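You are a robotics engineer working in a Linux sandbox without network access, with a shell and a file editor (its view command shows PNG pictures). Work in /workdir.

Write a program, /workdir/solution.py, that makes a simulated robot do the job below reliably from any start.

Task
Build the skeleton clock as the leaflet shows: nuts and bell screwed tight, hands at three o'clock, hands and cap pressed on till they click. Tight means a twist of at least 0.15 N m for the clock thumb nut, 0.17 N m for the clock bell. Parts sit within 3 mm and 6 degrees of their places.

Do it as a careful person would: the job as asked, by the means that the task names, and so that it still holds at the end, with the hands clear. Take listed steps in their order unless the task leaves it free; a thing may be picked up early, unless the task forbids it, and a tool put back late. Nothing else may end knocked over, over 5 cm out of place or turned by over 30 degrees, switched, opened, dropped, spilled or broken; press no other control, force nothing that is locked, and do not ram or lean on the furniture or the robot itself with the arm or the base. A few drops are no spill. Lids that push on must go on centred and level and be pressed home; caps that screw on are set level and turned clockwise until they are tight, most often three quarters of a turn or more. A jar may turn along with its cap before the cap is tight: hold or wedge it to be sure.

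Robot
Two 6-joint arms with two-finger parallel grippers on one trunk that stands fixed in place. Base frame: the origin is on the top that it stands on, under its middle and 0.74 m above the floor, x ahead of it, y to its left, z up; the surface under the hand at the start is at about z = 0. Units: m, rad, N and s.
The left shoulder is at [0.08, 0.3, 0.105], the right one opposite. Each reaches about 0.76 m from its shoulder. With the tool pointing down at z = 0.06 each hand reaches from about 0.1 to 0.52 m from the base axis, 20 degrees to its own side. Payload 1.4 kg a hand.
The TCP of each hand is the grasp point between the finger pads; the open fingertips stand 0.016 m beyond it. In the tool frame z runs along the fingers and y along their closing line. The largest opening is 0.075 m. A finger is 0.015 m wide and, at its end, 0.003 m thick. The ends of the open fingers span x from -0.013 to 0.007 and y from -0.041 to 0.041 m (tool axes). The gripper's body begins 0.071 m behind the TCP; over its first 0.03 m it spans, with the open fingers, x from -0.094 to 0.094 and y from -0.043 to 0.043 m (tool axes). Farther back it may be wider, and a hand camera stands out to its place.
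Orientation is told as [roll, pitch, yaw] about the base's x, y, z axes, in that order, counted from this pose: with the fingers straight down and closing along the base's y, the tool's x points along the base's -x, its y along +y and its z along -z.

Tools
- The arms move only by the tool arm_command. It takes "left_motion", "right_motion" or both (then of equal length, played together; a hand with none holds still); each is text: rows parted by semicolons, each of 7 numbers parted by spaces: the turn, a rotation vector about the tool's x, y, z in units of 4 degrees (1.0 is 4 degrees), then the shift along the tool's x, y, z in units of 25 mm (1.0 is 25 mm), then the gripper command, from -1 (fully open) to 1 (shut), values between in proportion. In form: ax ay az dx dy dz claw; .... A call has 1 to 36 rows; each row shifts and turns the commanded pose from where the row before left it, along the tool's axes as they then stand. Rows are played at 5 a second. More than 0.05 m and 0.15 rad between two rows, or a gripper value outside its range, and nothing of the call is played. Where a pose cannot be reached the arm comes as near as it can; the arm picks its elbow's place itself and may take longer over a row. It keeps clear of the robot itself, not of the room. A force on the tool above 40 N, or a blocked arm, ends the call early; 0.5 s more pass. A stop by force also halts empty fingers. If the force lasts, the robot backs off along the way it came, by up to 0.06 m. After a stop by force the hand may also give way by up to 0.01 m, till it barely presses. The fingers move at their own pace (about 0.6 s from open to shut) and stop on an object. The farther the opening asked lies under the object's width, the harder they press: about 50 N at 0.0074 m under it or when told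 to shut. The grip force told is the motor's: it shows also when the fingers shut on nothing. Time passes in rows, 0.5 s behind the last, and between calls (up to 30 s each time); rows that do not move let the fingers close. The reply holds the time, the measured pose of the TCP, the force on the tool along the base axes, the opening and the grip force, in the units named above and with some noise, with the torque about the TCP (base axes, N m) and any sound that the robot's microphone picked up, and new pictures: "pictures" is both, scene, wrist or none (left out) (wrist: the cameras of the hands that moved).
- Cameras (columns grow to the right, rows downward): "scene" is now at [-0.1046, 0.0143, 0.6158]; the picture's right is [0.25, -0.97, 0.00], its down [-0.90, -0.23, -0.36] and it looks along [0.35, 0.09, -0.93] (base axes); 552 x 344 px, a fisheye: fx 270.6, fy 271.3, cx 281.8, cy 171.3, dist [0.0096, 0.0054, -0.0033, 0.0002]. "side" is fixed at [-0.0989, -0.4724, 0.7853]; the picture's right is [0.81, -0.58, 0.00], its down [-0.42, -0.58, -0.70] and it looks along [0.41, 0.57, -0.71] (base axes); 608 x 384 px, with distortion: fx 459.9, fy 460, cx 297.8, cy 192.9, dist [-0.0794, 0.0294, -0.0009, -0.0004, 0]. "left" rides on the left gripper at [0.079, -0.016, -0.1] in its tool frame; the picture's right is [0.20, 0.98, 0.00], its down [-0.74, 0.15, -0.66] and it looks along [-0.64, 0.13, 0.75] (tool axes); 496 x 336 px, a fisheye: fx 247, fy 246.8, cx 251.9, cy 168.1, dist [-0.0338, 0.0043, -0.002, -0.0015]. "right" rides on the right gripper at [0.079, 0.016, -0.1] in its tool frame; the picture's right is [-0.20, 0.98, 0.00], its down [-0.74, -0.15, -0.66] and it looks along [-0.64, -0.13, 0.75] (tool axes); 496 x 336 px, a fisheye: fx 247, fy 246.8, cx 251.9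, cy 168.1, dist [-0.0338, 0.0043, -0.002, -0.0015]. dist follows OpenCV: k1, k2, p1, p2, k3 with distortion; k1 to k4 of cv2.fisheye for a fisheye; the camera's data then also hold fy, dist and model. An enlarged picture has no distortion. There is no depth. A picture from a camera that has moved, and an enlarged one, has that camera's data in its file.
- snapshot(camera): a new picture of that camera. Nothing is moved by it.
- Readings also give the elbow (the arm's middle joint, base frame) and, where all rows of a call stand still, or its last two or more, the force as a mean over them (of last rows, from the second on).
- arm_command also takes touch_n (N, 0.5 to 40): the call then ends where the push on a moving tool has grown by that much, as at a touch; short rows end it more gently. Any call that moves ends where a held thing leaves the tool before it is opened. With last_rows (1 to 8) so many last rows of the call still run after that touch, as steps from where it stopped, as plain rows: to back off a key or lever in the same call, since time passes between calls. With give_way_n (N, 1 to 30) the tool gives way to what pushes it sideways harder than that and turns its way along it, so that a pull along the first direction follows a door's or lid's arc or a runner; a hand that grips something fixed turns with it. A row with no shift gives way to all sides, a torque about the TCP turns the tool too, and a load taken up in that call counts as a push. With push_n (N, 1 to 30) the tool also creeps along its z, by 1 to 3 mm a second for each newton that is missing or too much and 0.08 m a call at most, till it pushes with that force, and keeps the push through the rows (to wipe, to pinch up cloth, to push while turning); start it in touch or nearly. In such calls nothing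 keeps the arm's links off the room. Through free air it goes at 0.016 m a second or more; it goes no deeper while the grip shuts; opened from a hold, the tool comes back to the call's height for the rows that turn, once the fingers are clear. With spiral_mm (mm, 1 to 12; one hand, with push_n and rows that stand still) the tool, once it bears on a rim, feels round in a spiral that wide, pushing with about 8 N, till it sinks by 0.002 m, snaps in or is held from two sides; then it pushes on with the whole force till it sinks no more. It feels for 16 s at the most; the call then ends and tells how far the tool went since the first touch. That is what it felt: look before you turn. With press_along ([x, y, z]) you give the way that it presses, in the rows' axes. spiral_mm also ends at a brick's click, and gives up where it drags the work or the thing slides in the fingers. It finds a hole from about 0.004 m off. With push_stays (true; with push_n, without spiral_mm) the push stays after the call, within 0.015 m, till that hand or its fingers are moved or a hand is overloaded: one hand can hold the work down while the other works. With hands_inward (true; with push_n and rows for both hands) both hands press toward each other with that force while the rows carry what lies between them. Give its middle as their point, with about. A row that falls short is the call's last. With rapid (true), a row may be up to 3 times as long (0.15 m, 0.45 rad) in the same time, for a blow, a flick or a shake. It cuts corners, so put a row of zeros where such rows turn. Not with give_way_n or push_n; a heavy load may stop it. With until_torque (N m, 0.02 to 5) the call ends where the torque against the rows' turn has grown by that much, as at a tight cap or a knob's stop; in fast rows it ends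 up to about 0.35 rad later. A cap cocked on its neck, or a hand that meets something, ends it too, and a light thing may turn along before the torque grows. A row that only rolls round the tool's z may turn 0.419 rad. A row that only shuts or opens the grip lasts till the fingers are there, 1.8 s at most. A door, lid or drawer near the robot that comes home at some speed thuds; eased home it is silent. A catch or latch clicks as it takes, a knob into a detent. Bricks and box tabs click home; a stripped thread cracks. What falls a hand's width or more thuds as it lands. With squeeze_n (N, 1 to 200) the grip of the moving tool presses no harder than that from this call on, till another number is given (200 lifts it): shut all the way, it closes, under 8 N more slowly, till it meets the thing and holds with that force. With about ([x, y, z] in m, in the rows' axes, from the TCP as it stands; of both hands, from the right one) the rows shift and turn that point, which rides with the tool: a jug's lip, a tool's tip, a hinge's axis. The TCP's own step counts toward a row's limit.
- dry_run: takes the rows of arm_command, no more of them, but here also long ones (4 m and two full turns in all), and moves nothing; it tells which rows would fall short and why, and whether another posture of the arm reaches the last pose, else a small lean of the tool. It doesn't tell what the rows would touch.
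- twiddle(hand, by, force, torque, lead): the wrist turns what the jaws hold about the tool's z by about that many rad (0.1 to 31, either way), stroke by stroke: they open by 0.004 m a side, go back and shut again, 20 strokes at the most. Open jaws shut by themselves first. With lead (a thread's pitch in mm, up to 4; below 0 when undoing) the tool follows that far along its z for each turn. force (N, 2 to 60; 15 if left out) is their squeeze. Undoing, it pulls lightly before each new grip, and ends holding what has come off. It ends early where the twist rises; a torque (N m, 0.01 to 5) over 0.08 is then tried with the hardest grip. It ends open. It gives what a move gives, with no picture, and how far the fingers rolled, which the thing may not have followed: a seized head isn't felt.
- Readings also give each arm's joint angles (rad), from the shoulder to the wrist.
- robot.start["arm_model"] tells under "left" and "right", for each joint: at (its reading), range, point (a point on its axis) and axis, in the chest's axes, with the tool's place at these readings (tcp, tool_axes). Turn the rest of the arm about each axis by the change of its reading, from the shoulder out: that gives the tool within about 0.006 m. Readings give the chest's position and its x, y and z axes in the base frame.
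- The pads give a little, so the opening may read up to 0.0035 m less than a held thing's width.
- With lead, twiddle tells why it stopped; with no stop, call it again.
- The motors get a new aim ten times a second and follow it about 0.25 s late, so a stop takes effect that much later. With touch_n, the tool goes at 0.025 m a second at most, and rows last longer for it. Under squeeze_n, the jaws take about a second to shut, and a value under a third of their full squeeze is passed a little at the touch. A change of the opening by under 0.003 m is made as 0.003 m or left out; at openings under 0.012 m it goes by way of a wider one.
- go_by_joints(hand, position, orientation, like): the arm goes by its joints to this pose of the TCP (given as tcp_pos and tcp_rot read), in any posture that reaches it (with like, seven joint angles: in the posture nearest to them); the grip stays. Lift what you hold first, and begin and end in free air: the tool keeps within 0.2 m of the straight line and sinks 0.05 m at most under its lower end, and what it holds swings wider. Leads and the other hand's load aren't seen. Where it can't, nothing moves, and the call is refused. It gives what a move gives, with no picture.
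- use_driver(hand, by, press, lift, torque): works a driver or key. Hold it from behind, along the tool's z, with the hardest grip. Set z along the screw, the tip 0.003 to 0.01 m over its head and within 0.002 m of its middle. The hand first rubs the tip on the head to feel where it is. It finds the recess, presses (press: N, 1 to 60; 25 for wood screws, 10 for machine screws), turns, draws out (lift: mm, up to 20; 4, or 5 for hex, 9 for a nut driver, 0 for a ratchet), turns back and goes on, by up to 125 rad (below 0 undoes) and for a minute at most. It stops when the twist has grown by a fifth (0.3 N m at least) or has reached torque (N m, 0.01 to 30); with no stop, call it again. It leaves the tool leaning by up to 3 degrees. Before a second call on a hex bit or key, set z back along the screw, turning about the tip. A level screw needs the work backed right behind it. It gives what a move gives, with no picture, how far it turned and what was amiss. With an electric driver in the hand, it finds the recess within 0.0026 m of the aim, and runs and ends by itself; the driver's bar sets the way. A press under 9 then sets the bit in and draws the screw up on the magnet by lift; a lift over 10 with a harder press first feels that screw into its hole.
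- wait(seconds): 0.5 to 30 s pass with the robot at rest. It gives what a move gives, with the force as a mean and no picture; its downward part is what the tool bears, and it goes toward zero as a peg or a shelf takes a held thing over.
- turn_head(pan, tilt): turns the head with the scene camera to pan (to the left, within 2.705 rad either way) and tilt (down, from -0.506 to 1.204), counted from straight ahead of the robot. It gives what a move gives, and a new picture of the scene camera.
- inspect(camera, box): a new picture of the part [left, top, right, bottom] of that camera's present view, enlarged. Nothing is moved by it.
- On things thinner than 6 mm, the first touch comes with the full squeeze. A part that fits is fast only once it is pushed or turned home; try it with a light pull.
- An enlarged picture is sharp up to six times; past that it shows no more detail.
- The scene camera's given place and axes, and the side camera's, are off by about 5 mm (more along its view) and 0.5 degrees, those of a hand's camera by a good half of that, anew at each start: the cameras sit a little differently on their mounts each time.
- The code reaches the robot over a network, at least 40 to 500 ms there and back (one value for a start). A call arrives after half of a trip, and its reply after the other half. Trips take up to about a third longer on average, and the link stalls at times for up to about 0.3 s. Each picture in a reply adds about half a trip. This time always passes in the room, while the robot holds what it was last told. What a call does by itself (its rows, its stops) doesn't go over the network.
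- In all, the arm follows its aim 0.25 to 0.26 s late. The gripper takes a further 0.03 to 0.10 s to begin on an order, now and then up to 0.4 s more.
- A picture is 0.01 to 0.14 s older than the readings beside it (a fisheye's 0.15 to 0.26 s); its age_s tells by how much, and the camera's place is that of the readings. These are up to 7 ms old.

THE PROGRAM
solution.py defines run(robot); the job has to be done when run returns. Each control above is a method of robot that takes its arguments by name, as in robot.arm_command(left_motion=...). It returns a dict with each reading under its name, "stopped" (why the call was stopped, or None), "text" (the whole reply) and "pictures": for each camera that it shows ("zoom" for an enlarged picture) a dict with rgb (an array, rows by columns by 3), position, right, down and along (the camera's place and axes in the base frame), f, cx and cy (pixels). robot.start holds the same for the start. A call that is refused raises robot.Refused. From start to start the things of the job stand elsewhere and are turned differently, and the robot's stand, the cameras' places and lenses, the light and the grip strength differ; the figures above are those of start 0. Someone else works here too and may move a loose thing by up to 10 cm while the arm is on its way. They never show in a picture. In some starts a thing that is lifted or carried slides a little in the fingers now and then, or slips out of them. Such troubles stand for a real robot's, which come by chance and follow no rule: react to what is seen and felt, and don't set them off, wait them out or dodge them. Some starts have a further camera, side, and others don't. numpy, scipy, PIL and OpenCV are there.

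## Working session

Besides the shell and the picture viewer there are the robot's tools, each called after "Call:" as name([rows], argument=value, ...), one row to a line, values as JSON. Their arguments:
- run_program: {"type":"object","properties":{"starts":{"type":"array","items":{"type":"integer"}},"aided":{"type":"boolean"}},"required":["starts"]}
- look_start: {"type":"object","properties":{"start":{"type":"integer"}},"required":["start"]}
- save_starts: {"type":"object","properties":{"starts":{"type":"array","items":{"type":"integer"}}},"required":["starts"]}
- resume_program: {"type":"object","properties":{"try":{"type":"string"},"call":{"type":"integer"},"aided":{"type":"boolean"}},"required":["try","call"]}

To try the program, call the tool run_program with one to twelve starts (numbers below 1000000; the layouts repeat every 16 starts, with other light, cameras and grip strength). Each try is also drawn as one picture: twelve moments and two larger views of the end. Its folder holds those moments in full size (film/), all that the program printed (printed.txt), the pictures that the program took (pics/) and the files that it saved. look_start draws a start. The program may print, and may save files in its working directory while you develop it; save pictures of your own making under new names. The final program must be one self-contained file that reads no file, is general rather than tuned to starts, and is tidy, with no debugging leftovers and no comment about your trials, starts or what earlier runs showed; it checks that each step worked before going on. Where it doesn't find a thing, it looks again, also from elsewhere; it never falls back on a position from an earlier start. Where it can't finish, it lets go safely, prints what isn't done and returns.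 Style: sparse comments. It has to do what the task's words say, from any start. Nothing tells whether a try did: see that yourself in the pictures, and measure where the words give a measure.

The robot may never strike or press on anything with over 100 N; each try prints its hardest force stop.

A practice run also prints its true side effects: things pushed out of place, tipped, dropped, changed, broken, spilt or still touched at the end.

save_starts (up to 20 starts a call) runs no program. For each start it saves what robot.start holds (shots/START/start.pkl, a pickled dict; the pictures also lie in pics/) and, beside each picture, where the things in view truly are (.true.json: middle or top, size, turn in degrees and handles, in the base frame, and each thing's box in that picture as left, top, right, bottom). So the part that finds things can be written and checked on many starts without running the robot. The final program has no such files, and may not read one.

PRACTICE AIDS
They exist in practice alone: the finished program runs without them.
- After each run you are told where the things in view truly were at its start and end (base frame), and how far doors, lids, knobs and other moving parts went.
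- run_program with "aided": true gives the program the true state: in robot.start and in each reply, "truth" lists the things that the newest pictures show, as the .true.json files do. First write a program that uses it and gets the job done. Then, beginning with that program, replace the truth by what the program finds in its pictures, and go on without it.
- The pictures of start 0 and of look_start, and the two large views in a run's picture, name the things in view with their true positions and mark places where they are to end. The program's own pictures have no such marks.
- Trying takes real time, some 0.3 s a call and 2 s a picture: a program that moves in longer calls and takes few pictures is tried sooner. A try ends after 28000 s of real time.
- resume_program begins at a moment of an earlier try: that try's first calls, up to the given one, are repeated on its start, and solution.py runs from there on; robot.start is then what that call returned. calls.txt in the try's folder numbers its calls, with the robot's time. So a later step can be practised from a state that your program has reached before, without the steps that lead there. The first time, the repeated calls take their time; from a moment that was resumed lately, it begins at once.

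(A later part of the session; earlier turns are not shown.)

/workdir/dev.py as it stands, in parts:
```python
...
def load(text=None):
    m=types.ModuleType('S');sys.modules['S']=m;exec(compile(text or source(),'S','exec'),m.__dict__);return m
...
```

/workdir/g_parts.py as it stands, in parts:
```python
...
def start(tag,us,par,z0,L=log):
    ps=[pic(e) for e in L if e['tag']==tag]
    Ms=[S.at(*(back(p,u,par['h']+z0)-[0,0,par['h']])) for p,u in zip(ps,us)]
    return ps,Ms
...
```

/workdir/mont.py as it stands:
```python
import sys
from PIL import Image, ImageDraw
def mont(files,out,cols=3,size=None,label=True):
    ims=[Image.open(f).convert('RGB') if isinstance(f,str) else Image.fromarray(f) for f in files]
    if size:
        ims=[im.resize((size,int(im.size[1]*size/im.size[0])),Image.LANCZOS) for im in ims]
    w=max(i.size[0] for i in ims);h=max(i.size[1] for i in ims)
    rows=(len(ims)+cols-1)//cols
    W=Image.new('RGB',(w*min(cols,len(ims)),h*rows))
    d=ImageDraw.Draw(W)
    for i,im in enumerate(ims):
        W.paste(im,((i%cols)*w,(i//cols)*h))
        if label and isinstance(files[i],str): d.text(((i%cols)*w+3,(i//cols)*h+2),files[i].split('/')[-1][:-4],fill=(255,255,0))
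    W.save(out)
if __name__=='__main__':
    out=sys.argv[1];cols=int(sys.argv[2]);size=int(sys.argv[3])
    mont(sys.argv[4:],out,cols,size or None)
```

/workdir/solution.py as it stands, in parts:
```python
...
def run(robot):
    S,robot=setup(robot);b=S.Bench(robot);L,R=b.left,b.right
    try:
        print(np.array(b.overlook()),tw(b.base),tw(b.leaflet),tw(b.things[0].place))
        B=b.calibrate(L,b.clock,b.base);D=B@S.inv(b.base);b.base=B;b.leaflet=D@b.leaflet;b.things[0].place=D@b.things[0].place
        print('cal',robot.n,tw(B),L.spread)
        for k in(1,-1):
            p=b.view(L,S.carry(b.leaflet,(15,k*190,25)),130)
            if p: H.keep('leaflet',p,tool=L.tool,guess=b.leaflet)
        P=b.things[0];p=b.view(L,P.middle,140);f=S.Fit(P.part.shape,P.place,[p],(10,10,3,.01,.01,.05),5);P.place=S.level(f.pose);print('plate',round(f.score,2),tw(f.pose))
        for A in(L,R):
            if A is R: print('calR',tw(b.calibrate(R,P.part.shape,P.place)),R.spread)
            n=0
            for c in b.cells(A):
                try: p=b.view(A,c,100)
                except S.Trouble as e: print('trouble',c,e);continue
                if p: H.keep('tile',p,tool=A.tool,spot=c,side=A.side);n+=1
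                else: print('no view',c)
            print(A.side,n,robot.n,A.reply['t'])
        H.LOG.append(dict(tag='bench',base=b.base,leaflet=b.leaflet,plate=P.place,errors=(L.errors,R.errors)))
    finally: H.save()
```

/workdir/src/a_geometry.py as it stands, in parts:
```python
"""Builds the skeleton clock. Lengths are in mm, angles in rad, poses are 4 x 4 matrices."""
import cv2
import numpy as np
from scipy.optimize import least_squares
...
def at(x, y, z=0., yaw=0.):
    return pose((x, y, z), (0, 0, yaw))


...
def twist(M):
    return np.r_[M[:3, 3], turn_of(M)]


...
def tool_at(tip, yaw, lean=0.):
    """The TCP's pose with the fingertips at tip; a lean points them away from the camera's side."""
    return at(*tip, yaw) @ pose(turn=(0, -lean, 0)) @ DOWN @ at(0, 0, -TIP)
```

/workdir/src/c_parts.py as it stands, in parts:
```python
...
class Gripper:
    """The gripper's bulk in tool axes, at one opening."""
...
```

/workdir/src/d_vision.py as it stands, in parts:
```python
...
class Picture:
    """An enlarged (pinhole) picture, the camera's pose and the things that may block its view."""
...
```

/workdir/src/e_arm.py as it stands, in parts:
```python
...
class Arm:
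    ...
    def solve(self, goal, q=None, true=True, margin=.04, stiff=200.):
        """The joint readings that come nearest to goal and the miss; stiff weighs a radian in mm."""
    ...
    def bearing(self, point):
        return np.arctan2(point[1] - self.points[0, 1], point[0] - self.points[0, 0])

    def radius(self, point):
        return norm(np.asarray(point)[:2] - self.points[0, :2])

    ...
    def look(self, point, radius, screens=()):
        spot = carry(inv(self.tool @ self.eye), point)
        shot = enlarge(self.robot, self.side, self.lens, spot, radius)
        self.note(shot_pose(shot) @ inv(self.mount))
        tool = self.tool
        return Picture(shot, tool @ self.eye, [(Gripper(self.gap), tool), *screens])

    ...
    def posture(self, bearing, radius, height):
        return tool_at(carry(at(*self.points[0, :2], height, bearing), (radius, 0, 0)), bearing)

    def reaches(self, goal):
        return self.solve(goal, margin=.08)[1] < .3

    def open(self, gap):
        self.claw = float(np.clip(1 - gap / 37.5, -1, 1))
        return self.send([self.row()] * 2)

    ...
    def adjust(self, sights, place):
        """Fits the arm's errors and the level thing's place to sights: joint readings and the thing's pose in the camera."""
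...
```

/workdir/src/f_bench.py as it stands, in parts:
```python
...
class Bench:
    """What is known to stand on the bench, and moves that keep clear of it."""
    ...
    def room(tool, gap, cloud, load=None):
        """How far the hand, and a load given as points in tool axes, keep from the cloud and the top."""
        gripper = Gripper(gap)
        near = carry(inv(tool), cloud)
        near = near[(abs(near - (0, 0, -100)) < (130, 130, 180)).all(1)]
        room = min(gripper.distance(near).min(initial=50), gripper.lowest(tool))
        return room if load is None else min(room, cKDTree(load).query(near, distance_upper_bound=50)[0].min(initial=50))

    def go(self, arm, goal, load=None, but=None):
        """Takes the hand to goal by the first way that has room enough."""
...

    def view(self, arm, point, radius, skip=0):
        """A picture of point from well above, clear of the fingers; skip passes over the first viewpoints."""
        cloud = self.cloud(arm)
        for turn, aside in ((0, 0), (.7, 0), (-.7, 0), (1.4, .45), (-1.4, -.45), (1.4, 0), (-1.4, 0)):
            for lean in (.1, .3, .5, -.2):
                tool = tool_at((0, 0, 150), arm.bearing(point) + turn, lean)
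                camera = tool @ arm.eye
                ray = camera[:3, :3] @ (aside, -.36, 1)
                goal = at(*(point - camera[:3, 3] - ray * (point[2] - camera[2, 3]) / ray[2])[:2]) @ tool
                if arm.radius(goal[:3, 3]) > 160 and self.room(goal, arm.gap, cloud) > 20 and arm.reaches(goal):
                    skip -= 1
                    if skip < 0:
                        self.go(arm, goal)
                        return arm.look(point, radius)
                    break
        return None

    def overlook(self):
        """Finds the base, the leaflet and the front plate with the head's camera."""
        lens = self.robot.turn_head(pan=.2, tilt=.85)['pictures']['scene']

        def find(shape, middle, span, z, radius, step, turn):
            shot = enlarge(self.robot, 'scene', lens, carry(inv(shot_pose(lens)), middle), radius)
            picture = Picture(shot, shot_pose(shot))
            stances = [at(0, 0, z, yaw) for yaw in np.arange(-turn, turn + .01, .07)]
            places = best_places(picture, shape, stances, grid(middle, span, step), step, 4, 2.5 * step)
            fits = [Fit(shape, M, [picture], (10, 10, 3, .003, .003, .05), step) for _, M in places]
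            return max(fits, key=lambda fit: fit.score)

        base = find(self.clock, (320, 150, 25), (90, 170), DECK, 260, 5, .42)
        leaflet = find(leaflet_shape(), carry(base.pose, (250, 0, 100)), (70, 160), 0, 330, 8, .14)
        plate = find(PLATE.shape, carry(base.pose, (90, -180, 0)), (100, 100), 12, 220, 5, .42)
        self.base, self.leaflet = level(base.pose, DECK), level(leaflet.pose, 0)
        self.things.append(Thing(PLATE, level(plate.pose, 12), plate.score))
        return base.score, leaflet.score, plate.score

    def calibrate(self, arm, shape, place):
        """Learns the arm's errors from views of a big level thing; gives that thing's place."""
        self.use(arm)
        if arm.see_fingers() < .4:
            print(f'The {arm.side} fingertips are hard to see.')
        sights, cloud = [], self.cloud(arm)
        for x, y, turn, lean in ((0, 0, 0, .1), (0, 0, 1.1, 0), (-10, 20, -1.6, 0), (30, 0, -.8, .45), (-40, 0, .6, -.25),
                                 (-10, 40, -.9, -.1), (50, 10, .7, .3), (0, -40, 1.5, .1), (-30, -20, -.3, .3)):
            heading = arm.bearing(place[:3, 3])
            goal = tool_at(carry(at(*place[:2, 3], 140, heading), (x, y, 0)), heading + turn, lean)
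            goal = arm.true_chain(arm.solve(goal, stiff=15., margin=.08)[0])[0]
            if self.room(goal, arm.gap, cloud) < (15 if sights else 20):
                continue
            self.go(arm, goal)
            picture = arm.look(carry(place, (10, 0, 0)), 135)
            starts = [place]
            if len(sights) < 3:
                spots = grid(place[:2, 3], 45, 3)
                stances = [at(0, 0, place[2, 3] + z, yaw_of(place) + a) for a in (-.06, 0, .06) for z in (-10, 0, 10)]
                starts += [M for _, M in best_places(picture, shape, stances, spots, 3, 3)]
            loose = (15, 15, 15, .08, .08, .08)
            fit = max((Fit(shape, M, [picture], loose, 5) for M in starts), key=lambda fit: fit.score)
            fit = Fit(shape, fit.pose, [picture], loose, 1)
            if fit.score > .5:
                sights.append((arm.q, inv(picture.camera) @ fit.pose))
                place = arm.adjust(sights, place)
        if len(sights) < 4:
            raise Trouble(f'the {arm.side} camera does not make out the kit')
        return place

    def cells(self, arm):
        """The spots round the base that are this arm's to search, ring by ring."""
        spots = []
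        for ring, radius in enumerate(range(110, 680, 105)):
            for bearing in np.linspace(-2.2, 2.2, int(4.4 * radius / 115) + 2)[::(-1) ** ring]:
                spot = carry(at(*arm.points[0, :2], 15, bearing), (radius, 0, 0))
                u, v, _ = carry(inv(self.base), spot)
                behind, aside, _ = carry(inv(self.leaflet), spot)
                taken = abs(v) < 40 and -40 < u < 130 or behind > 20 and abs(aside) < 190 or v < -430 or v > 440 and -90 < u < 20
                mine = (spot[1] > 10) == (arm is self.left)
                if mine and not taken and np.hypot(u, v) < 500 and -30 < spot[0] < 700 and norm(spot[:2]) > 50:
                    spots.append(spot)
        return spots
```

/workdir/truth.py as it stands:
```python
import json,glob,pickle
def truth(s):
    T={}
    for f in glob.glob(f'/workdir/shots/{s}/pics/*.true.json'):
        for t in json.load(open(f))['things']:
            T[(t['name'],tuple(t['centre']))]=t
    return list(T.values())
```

Call:
run_program(starts=[0,7,12,14])

```text
start 0: the program ran to its end; ended at 208 s after 126 calls; force stops 0; side effects: none; picture: runs/014_start0/film.png
truly, at the start (base frame, m): spring barrel middle [0.433, 0.533, 0.008], turned -98.0 degrees; large brass wheel middle [0.451, 0.261, 0.017], turned -78.0 degrees; copper wheel middle [0.313, 0.51, 0.019], turned 5.0 degrees; steel escape wheel middle [0.487, 0.342, 0.021], turned 39.0 degrees; blue anchor middle [0.357, 0.374, 0.031], turned -57.0 degrees; clock pillar middle [0.568, 0.379, 0.022], turned -91.0 degrees; clock pillar middle [0.123, 0.189, 0.022], turned -168.0 degrees; clock pillar middle [0.301, 0.44, 0.032], turned 16.0 degrees; clock pillar middle [0.325, 0.243, 0.022], turned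 53.0 degrees; front plate middle [0.399, -0.049, 0.014], turned -88.0 degrees; enamel clock face middle [0.44, -0.238, 0.015], turned -83.0 degrees; clock thumb nut middle [0.234, -0.008, 0.007], turned -46.0 degrees; clock thumb nut middle [0.255, -0.058, 0.007], turned -97.0 degrees; clock thumb nut middle [0.149, -0.14, 0.007], turned 91.0 degrees; clock thumb nut middle [0.196, -0.174, 0.007], turned 27.0 degrees; short hour hand middle [0.217, -0.106, 0.005], turned -90.0 degrees
truly, at the end (base frame, m): spring barrel middle [0.433, 0.533, 0.008], turned -98.0 degrees; large brass wheel middle [0.451, 0.261, 0.017], turned -78.0 degrees; copper wheel middle [0.313, 0.51, 0.019], turned 5.0 degrees; steel escape wheel middle [0.487, 0.342, 0.021], turned 39.0 degrees; blue anchor middle [0.357, 0.374, 0.031], turned -57.0 degrees; clock pillar middle [0.568, 0.379, 0.022], turned -91.0 degrees; clock pillar middle [0.123, 0.189, 0.022], turned -168.0 degrees; clock pillar middle [0.301, 0.44, 0.032], turned 16.0 degrees; clock pillar middle [0.325, 0.243, 0.022], turned 53.0 degrees; front plate middle [0.399, -0.049, 0.014], turned -88.0 degrees; enamel clock face middle [0.44, -0.238, 0.015], turned -83.0 degrees; clock thumb nut middle [0.234, -0.008, 0.007], turned -46.0 degrees; clock thumb nut middle [0.255, -0.058, 0.007], turned -97.0 degrees; clock thumb nut middle [0.149, -0.14, 0.007], turned 91.0 degrees; clock thumb nut middle [0.196, -0.174, 0.007], turned 27.0 degrees; short hour hand middle [0.217, -0.106, 0.005], turned -90.0 degrees
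[0.86 0.82 0.91] [292.28 124.75  25.     0.     0.     0.09] [536.9  119.82   0.     0.     0.    -0.01] [386.08 -54.52  12.     0.     0.     2.1 ]
cal 24 [282.18 129.71  25.     0.     0.    -0.4 ] 0.8546520868408594
plate 0.88 [375.85 -49.94  14.27  -0.32  -0.07   1.87]
trouble [ -4.84 211.17  15.  ] there is no clear way
no view [ 87.2  193.54  15.  ]
no view [692.44 355.91  15.  ]
left 28 86 140.4
calR [392.61 -48.55  14.14   0.     0.     2.82] 0.7623263844343097
no view [ 159.42 -253.05   15.  ]
no view [  87.2  -193.34   15.  ]
no view [  -4.84 -210.97   15.  ]
trouble [ 29.83 -87.01  15.  ] there is no clear way
no view [ 586.99 -244.48   15.  ]
no view [ 672.9 -134.2   15. ]
right 12 126 207.7

start 7: the program ran to its end; ended at 163 s after 118 calls; force stops 0; side effects: none; picture: runs/014_start7/film.png
truly, at the start (base frame, m): spring barrel middle [0.206, 0.618, 0.008], turned 86.0 degrees; large brass wheel middle [0.397, 0.544, 0.027], turned 21.0 degrees; copper wheel middle [0.077, 0.449, 0.019], turned -34.0 degrees; steel escape wheel middle [0.364, 0.375, 0.031], turned 158.0 degrees; blue anchor middle [0.356, 0.098, 0.021], turned -134.0 degrees; clock pillar middle [-0.002, 0.486, 0.022], turned -71.0 degrees; clock pillar middle [0.305, 0.622, 0.022], turned 66.0 degrees; clock pillar middle [0.295, 0.491, 0.032], turned -90.0 degrees; clock pillar middle [0.146, 0.211, 0.022], turned 24.0 degrees; front plate middle [0.39, 0.057, 0.014], turned -91.0 degrees; enamel clock face middle [0.502, -0.087, 0.011], turned -167.0 degrees; clock thumb nut middle [0.22, 0.067, 0.007], turned 143.0 degrees; clock thumb nut middle [0.104, 0.131, 0.007], turned -48.0 degrees; clock thumb nut middle [0.113, -0.01, 0.007], turned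 -119.0 degrees; clock thumb nut middle [0.227, 0.017, 0.007], turned 67.0 degrees; short hour hand middle [0.248, -0.084, 0.005], turned 52.0 degrees
truly, at the end (base frame, m): spring barrel middle [0.206, 0.618, 0.008], turned 86.0 degrees; large brass wheel middle [0.397, 0.544, 0.027], turned 21.0 degrees; copper wheel middle [0.077, 0.449, 0.019], turned -34.0 degrees; steel escape wheel middle [0.364, 0.375, 0.031], turned 158.0 degrees; blue anchor middle [0.356, 0.098, 0.021], turned -134.0 degrees; clock pillar middle [-0.002, 0.486, 0.022], turned -71.0 degrees; clock pillar middle [0.305, 0.622, 0.022], turned 66.0 degrees; clock pillar middle [0.295, 0.491, 0.032], turned -90.0 degrees; clock pillar middle [0.146, 0.211, 0.022], turned 24.0 degrees; front plate middle [0.39, 0.057, 0.014], turned -91.0 degrees; enamel clock face middle [0.502, -0.087, 0.011], turned -167.0 degrees; clock thumb nut middle [0.22, 0.067, 0.007], turned 143.0 degrees; clock thumb nut middle [0.104, 0.131, 0.007], turned -48.0 degrees; clock thumb nut middle [0.113, -0.01, 0.007], turned -119.0 degrees; clock thumb nut middle [0.227, 0.017, 0.007], turned 67.0 degrees; short hour hand middle [0.248, -0.084, 0.005], turned 52.0 degrees
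[0.86 0.78 0.88] [299.96 224.64  25.     0.     0.    -0.46] [539.25 195.61   0.     0.     0.    -0.96] [383.13  51.14  12.     0.     0.    -1.77]
cal 24 [300.59 229.75  25.03   0.     0.     0.28] 1.352359624253112
plate 0.73 [385.9   57.48  11.84  -0.34   0.19  -1.07]
no view [ -4.74 211.17  15.  ]
no view [ 87.3  193.54  15.  ]
no view [159.52 253.25  15.  ]
no view [159.52 346.95  15.  ]
no view [ 87.3  406.66  15.  ]
no view [ -4.74 389.03  15.  ]
left 27 84 106.2
calR [382.81  52.71  12.1    0.     0.    -1.8 ] 1.2916271301038114
no view [  87.3  -193.34   15.  ]
no view [ 29.93 -87.01  15.  ]
no view [ 564.04 -136.06   15.  ]
no view [634.52 -29.43  15.  ]
right 8 118 162.2

start 12: the program ran to its end; ended at 171 s after 116 calls; force stops 0; side effects: none; picture: runs/014_start12/film.png
truly, at the start (base frame, m): spring barrel middle [0.375, 0.45, 0.018], turned -90.0 degrees; large brass wheel middle [0.416, 0.343, 0.027], turned -130.0 degrees; copper wheel middle [0.137, 0.422, 0.019], turned -39.0 degrees; steel escape wheel middle [0.281, 0.477, 0.031], turned 14.0 degrees; blue anchor middle [0.154, 0.206, 0.021], turned 120.0 degrees; clock pillar middle [0.445, 0.56, 0.022], turned -54.0 degrees; clock pillar middle [0.65, 0.364, 0.022], turned 164.0 degrees; clock pillar middle [0.488, 0.228, 0.022], turned -135.0 degrees; clock pillar middle [0.209, 0.537, 0.022], turned 177.0 degrees; front plate middle [0.4, -0.061, 0.014], turned -90.0 degrees; enamel clock face middle [0.426, -0.255, 0.01], turned -171.0 degrees; clock thumb nut middle [0.174, 0.042, 0.007], turned 35.0 degrees; clock thumb nut middle [0.188, -0.068, 0.007], turned 67.0 degrees; clock thumb nut middle [0.267, -0.062, 0.007], turned -150.0 degrees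; clock thumb nut middle [0.113, -0.223, 0.007], turned -101.0 degrees; short hour hand middle [0.264, -0.244, 0.005], turned 69.0 degrees
truly, at the end (base frame, m): spring barrel middle [0.375, 0.45, 0.018], turned -90.0 degrees; large brass wheel middle [0.416, 0.343, 0.027], turned -130.0 degrees; copper wheel middle [0.137, 0.422, 0.019], turned -39.0 degrees; steel escape wheel middle [0.281, 0.477, 0.031], turned 14.0 degrees; blue anchor middle [0.154, 0.206, 0.021], turned 120.0 degrees; clock pillar middle [0.445, 0.56, 0.022], turned -54.0 degrees; clock pillar middle [0.65, 0.364, 0.022], turned 164.0 degrees; clock pillar middle [0.488, 0.228, 0.022], turned -135.0 degrees; clock pillar middle [0.209, 0.537, 0.022], turned 177.0 degrees; front plate middle [0.4, -0.061, 0.014], turned -90.0 degrees; enamel clock face middle [0.426, -0.255, 0.01], turned -171.0 degrees; clock thumb nut middle [0.174, 0.042, 0.007], turned 35.0 degrees; clock thumb nut middle [0.188, -0.068, 0.007], turned 67.0 degrees; clock thumb nut middle [0.267, -0.062, 0.007], turned -150.0 degrees; clock thumb nut middle [0.113, -0.223, 0.007], turned -101.0 degrees; short hour hand middle [0.264, -0.244, 0.005], turned 69.0 degrees
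[0.83 0.81 0.88] [300.75 126.24  25.     0.     0.    -0.22] [545.53 114.46   0.     0.     0.     1.35] [394.7  -65.23  12.     0.     0.    -0.72]
cal 24 [290.69 127.07  25.04   0.     0.    -0.39] 0.9339671209776774
plate 0.77 [385.68 -64.34  14.67  -0.35  -0.19  -0.6 ]
no view [ -4.64 211.17  15.  ]
no view [ 87.4  193.54  15.  ]
no view [159.62 253.25  15.  ]
no view [159.62 346.95  15.  ]
no view [ 87.4  406.66  15.  ]
no view [ -4.64 389.03  15.  ]
trouble [30.03 87.21 15.  ] there is no clear way
no view [692.64 355.91  15.  ]
left 23 76 109.7
calR [397.63 -65.22  14.66   0.     0.    -0.16] 0.9451334642762469
no view [ 159.62 -253.05   15.  ]
no view [  87.4  -193.34   15.  ]
no view [  -4.64 -210.97   15.  ]
no view [ 30.03 -87.01  15.  ]
no view [ 587.19 -244.48   15.  ]
no view [ 673.1 -134.2   15. ]
right 12 116 170.0

start 14: the program ran to its end; ended at 154 s after 122 calls; force stops 0; side effects: none; picture: runs/014_start14/film.png
truly, at the start (base frame, m): spring barrel middle [0.361, 0.244, 0.018], turned -89.0 degrees; large brass wheel middle [0.467, 0.213, 0.017], turned -82.0 degrees; copper wheel middle [0.147, 0.187, 0.019], turned 0.0 degrees; steel escape wheel middle [0.15, 0.295, 0.021], turned -158.0 degrees; blue anchor middle [0.463, 0.521, 0.021], turned 175.0 degrees; clock pillar middle [0.287, 0.414, 0.032], turned -153.0 degrees; clock pillar middle [0.292, 0.466, 0.022], turned 65.0 degrees; clock pillar middle [0.158, 0.46, 0.022], turned 102.0 degrees; clock pillar middle [0.17, -0.026, 0.022], turned -21.0 degrees; front plate middle [0.394, -0.112, 0.014], turned -76.0 degrees; enamel clock face middle [0.438, -0.304, 0.009], turned -175.0 degrees; clock thumb nut middle [0.251, -0.041, 0.007], turned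 102.0 degrees; clock thumb nut middle [0.189, -0.125, 0.007], turned -4.0 degrees; clock thumb nut middle [0.231, -0.113, 0.007], turned 175.0 degrees; clock thumb nut middle [0.115, -0.187, 0.007], turned -169.0 degrees; short hour hand middle [0.261, -0.29, 0.005], turned -123.0 degrees
truly, at the end (base frame, m): spring barrel middle [0.361, 0.244, 0.018], turned -89.0 degrees; large brass wheel middle [0.467, 0.213, 0.017], turned -82.0 degrees; copper wheel middle [0.147, 0.187, 0.019], turned 0.0 degrees; steel escape wheel middle [0.15, 0.295, 0.021], turned -158.0 degrees; blue anchor middle [0.463, 0.521, 0.021], turned 175.0 degrees; clock pillar middle [0.287, 0.414, 0.032], turned -153.0 degrees; clock pillar middle [0.292, 0.466, 0.022], turned 65.0 degrees; clock pillar middle [0.17, -0.026, 0.022], turned -21.0 degrees; front plate middle [0.394, -0.112, 0.014], turned -76.0 degrees; enamel clock face middle [0.438, -0.304, 0.009], turned -175.0 degrees; clock thumb nut middle [0.251, -0.041, 0.007], turned 102.0 degrees; clock thumb nut middle [0.189, -0.125, 0.007], turned -4.0 degrees; clock thumb nut middle [0.231, -0.113, 0.007], turned 175.0 degrees; clock thumb nut middle [0.115, -0.187, 0.007], turned -169.0 degrees; short hour hand middle [0.261, -0.29, 0.005], turned -123.0 degrees; long minute hand middle [0.327, -0.288, 0.005], turned -163.0 degrees
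[0.85 0.82 0.88] [290.74  74.09  25.     0.     0.     0.  ] [526.1   64.93   0.     0.     0.    -0.56] [ 380.07 -121.07   12.      0.      0.     14.42]
cal 24 [279.03  81.16  25.01   0.     0.     0.02] 2.203287055528698
plate 0.83 [ 368.35 -113.51   12.39    0.08   -0.03   14.26]
trouble [ -4.84 211.17  15.  ] there is no clear way
no view [ 87.2  193.54  15.  ]
no view [692.44 355.91  15.  ]
left 24 76 94.3
calR [ 375.25 -117.32   12.4     0.      0.     13.88] 1.7636015120462734
no view [ 159.42 -346.75   15.  ]
no view [  87.2  -193.34   15.  ]
no view [  -4.84 -210.97   15.  ]
no view [ 29.83 -87.01  15.  ]
right 15 122 153.8
```

```bash
cd /workdir; python3 - <<'E'
p='src/f_bench.py';s=open(p).read()
a=s.index('    def view(self');b=s.index('    def overlook(self')
s=s[:a]+'''    def viewpoints(self, arm, point):
        """Poses from which point is seen from well above and clear of the fingers, each from another side."""
        cloud = self.cloud(arm)
        for turn in (0, .8, -.8, 1.5, -1.5):
            for aside, lean in product((0, .45, -.45), (.1, .3, .5, -.2, -.5)):
                tool = tool_at((0, 0, 150), arm.bearing(point) + turn, lean)
                camera = tool @ arm.eye
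                ray = camera[:3, :3] @ (aside, -.36, 1)
                goal = at(*(point - camera[:3, 3] - ray * (point[2] - camera[2, 3]) / ray[2])[:2]) @ tool
                if arm.radius(goal[:3, 3]) > 160 and self.room(goal, arm.gap, cloud) > 20 and arm.reaches(goal):
                    yield goal
                    break

    def view(self, arm, point, radius, skip=0):
        for goal in islice(self.viewpoints(arm, point), skip, None):
            try:
                self.go(arm, goal)
            except Trouble:
                continue
            return arm.look(point, radius)
        return None

'''+s[b:]
s=s.replace("range(110, 680, 105)","range(125, 680, 103)")
open(p,'w').write(s)
p='src/a_geometry.py';s=open(p).read()
s=s.replace('import cv2\n','from itertools import islice, product\n\nimport cv2\n',1)
open(p,'w').write(s)
E
cat > off.py <<'E'
from dev import *
from mont import mont
from truth import truth
import time
S=load()
class Fake:
    def __init__(s,n): s.start=pickle.load(open(f'/workdir/shots/{n}/start.pkl','rb'))
def getlog(run,s): return pickle.load(open(f'/workdir/runs/{run}_start{s}/log.pkl','rb'))
def pic(e): return S.Picture(e['shot'],e['camera'],[(S.Gripper(e.get('gap',75)),e['tool'])] if 'tool' in e else [])
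def tw(M): return S.twist(M)*[1,1,1,57.3,57.3,57.3]
def bench(s,log):
    b=S.Bench(Fake(s));e=[e for e in log if e['tag']=='bench'][0];b.base,b.leaflet=e['base'],e['leaflet'];b.left.errors,b.right.errors=e['errors']
    return b
E
cat > t1.py <<'E'
from off import *
for s in(0,7,12,14):
    log=getlog('014',s);b=bench(s,log)
    for A,O,be in((b.left,b.right,.1),(b.right,b.left,.9)):
        O.q=O.solve(O.posture(be,190,165))[0];t=time.time()
        print(s,A.side,len(b.cells(A)),[c[:2].round() for c in b.cells(A) if next(b.viewpoints(A,c),None) is None],round(time.time()-t,1))
log=getlog('014',12);mont([e['shot']['rgb'] for e in log if 'shot' in e][:35],'v/a.png',7,200)
E
python3 t1.py
```

```text
0 left 30 [] 0.4
0 right 18 [array([ 173., -247.]), array([  91., -179.]), array([ -14., -199.]), array([ 28., -74.])] 0.9
7 left 33 [array([-14., 199.]), array([ 91., 179.]), array([173., 247.]), array([173., 353.]), array([ 91., 421.]), array([-14., 401.])] 1.1
7 right 12 [array([  91., -179.]), array([ 28., -74.])] 0.6
12 left 31 [array([ 91., 179.])] 0.6
12 right 18 [array([ 173., -247.]), array([  91., -179.]), array([ -13., -199.]), array([ 28., -74.]), array([ 678., -133.])] 1.0
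14 left 26 [] 0.3
14 right 18 [array([ -14., -199.]), array([ 28., -74.])] 0.8
```

View /workdir/v/a.png

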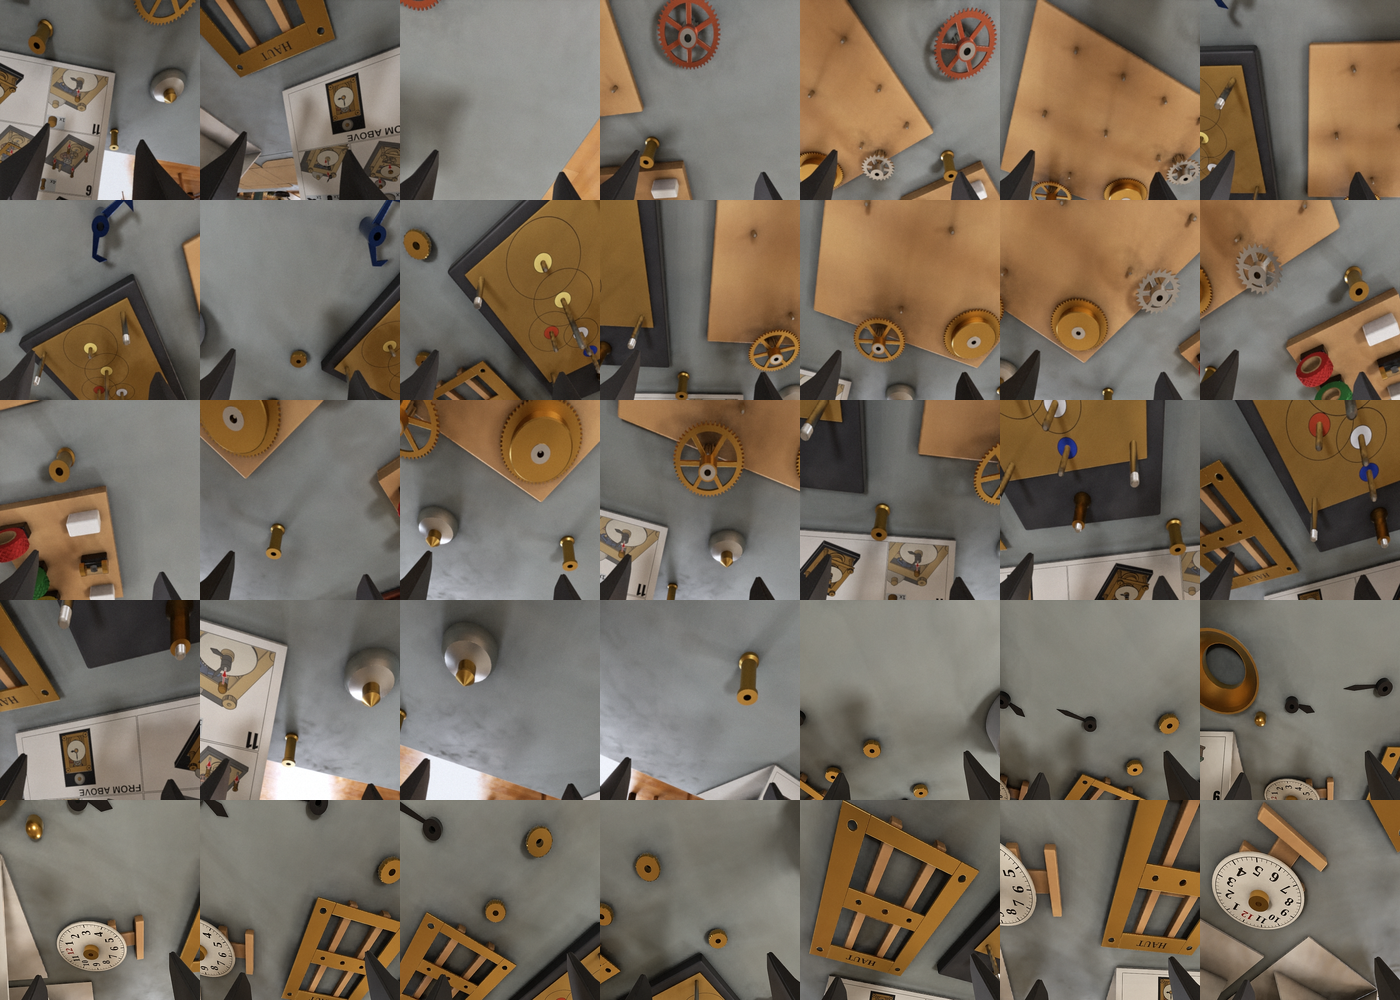

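```bash
cd /workdir; cat > t1.py <<'E'
from off import *
b=bench(7,getlog('014',7));A=b.left;print(np.degrees(A.errors[:10]))
for turn in(0,1.5):
  for z in(5,35,70,110,150):
    row=[]
    for r in(80,120,160,200,250,300,350,400,450,500,550,600):
        ok=[l for l in np.arange(-.9,1,.05) if A.reaches(S.tool_at((60+r,300,z),turn,l))]
        row.append('%5.2f..%4.2f'%(ok[0],ok[-1]) if ok else '     -     ')
    print(turn,'%3d'%z,*row)
E
python3 t1.py
```

```text
[-0.01 -0.17 -0.23 -0.96  1.11  3.74  0.02  0.31  1.58  0.41]
0   5 -0.90..0.55 -0.90..0.65 -0.75..0.80 -0.65..0.80 -0.50..0.90 -0.40..0.95 -0.25..0.95 -0.15..0.95  0.00..0.95  0.15..0.95  0.35..0.95  0.55..0.95
0  35 -0.90..0.60 -0.75..0.70 -0.60..0.85 -0.50..0.95 -0.40..0.95 -0.30..0.95 -0.20..0.95 -0.05..0.95  0.05..0.95  0.20..0.95  0.40..0.95  0.55..0.95
0  70 -0.45..0.65 -0.45..0.80 -0.40..0.90 -0.35..0.95 -0.25..0.95 -0.20..0.95 -0.10..0.95  0.00..0.95  0.15..0.95  0.25..0.95  0.45..0.95  0.60..0.95
0 110  0.25..0.75 -0.05..0.90 -0.10..0.95 -0.15..0.95 -0.10..0.95 -0.05..0.95  0.05..0.95  0.10..0.95  0.20..0.95  0.35..0.95  0.50..0.95  0.70..0.95
0 150  0.65..0.90  0.30..0.95  0.15..0.95  0.10..0.95  0.05..0.95  0.10..0.95  0.15..0.95  0.20..0.95  0.30..0.95  0.45..0.95  0.60..0.95  0.75..0.95
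1.5   5 -0.90..0.45 -0.90..0.55 -0.90..0.65 -0.90..0.70 -0.90..0.80 -0.90..0.90 -0.90..0.95 -0.85..0.95 -0.60..0.95  0.15..0.50      -           -     
1.5  35 -0.90..0.40 -0.90..0.55 -0.90..0.65 -0.90..0.70 -0.90..0.80 -0.90..0.90 -0.90..0.95 -0.70..0.95 -0.40..0.80      -           -           -     
1.5  70 -0.50..0.05 -0.85..0.40 -0.90..0.65 -0.90..0.70 -0.90..0.80 -0.80..0.90 -0.70..0.90 -0.50..0.80  0.20..0.30      -           -           -     
1.5 110      -           -      -0.30..0.30 -0.45..0.50 -0.55..0.60 -0.50..0.65 -0.35..0.60      -           -           -           -           -     
1.5 150      -           -           -           -           -           -           -           -           -           -           -           -     
```

```bash
cd /workdir; python3 - <<'E'
p='src/f_bench.py';s=open(p).read()
s=s.replace('''            for aside, lean in product((0, .45, -.45), (.1, .3, .5, -.2, -.5)):
                tool = tool_at((0, 0, 150), arm.bearing(point) + turn, lean)
''','''            for aside, (height, lean) in product((0, .45, -.45), ((140, .1), (140, .25), (130, .45), (105, -.05), (75, -.35))):
                tool = tool_at((0, 0, height), arm.bearing(point) + turn, lean)
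''')
s=s.replace("                place = arm.adjust(sights, place)\n","                place = arm.adjust(sights, place)\n")
open(p,'w').write(s)
p='solution.py';s=open(p).read()
s=s.replace("b=S.Bench(robot);L,R=b.left,b.right\n","""b=S.Bench(robot);L,R=b.left,b.right
    oa=S.Arm.adjust
    def adj(a,sights,place): H.LOG.append(dict(tag='sights',side=a.side,sights=list(sights),place=place,tips=a.fingertips,mount=a.mount));return oa(a,sights,place)
    S.Arm.adjust=adj
""").replace("print('no view',c)","print('no view',c[:2].round(),end=' ')").replace("print(np.array(b.overlook()),tw(b.base),tw(b.leaflet),tw(b.things[0].place))","print(np.array(b.overlook()))").replace("tw(B),L.spread","round(L.spread,2)").replace(";print('plate',round(f.score,2),tw(f.pose))","").replace("print('calR',tw(b.calibrate(R,P.part.shape,P.place)),R.spread)","PR=b.calibrate(R,P.part.shape,P.place);print('calR',(PR-P.place)[:3,3],round(R.spread,2))")
open(p,'w').write(s)
E
```

```text
(no output)
```

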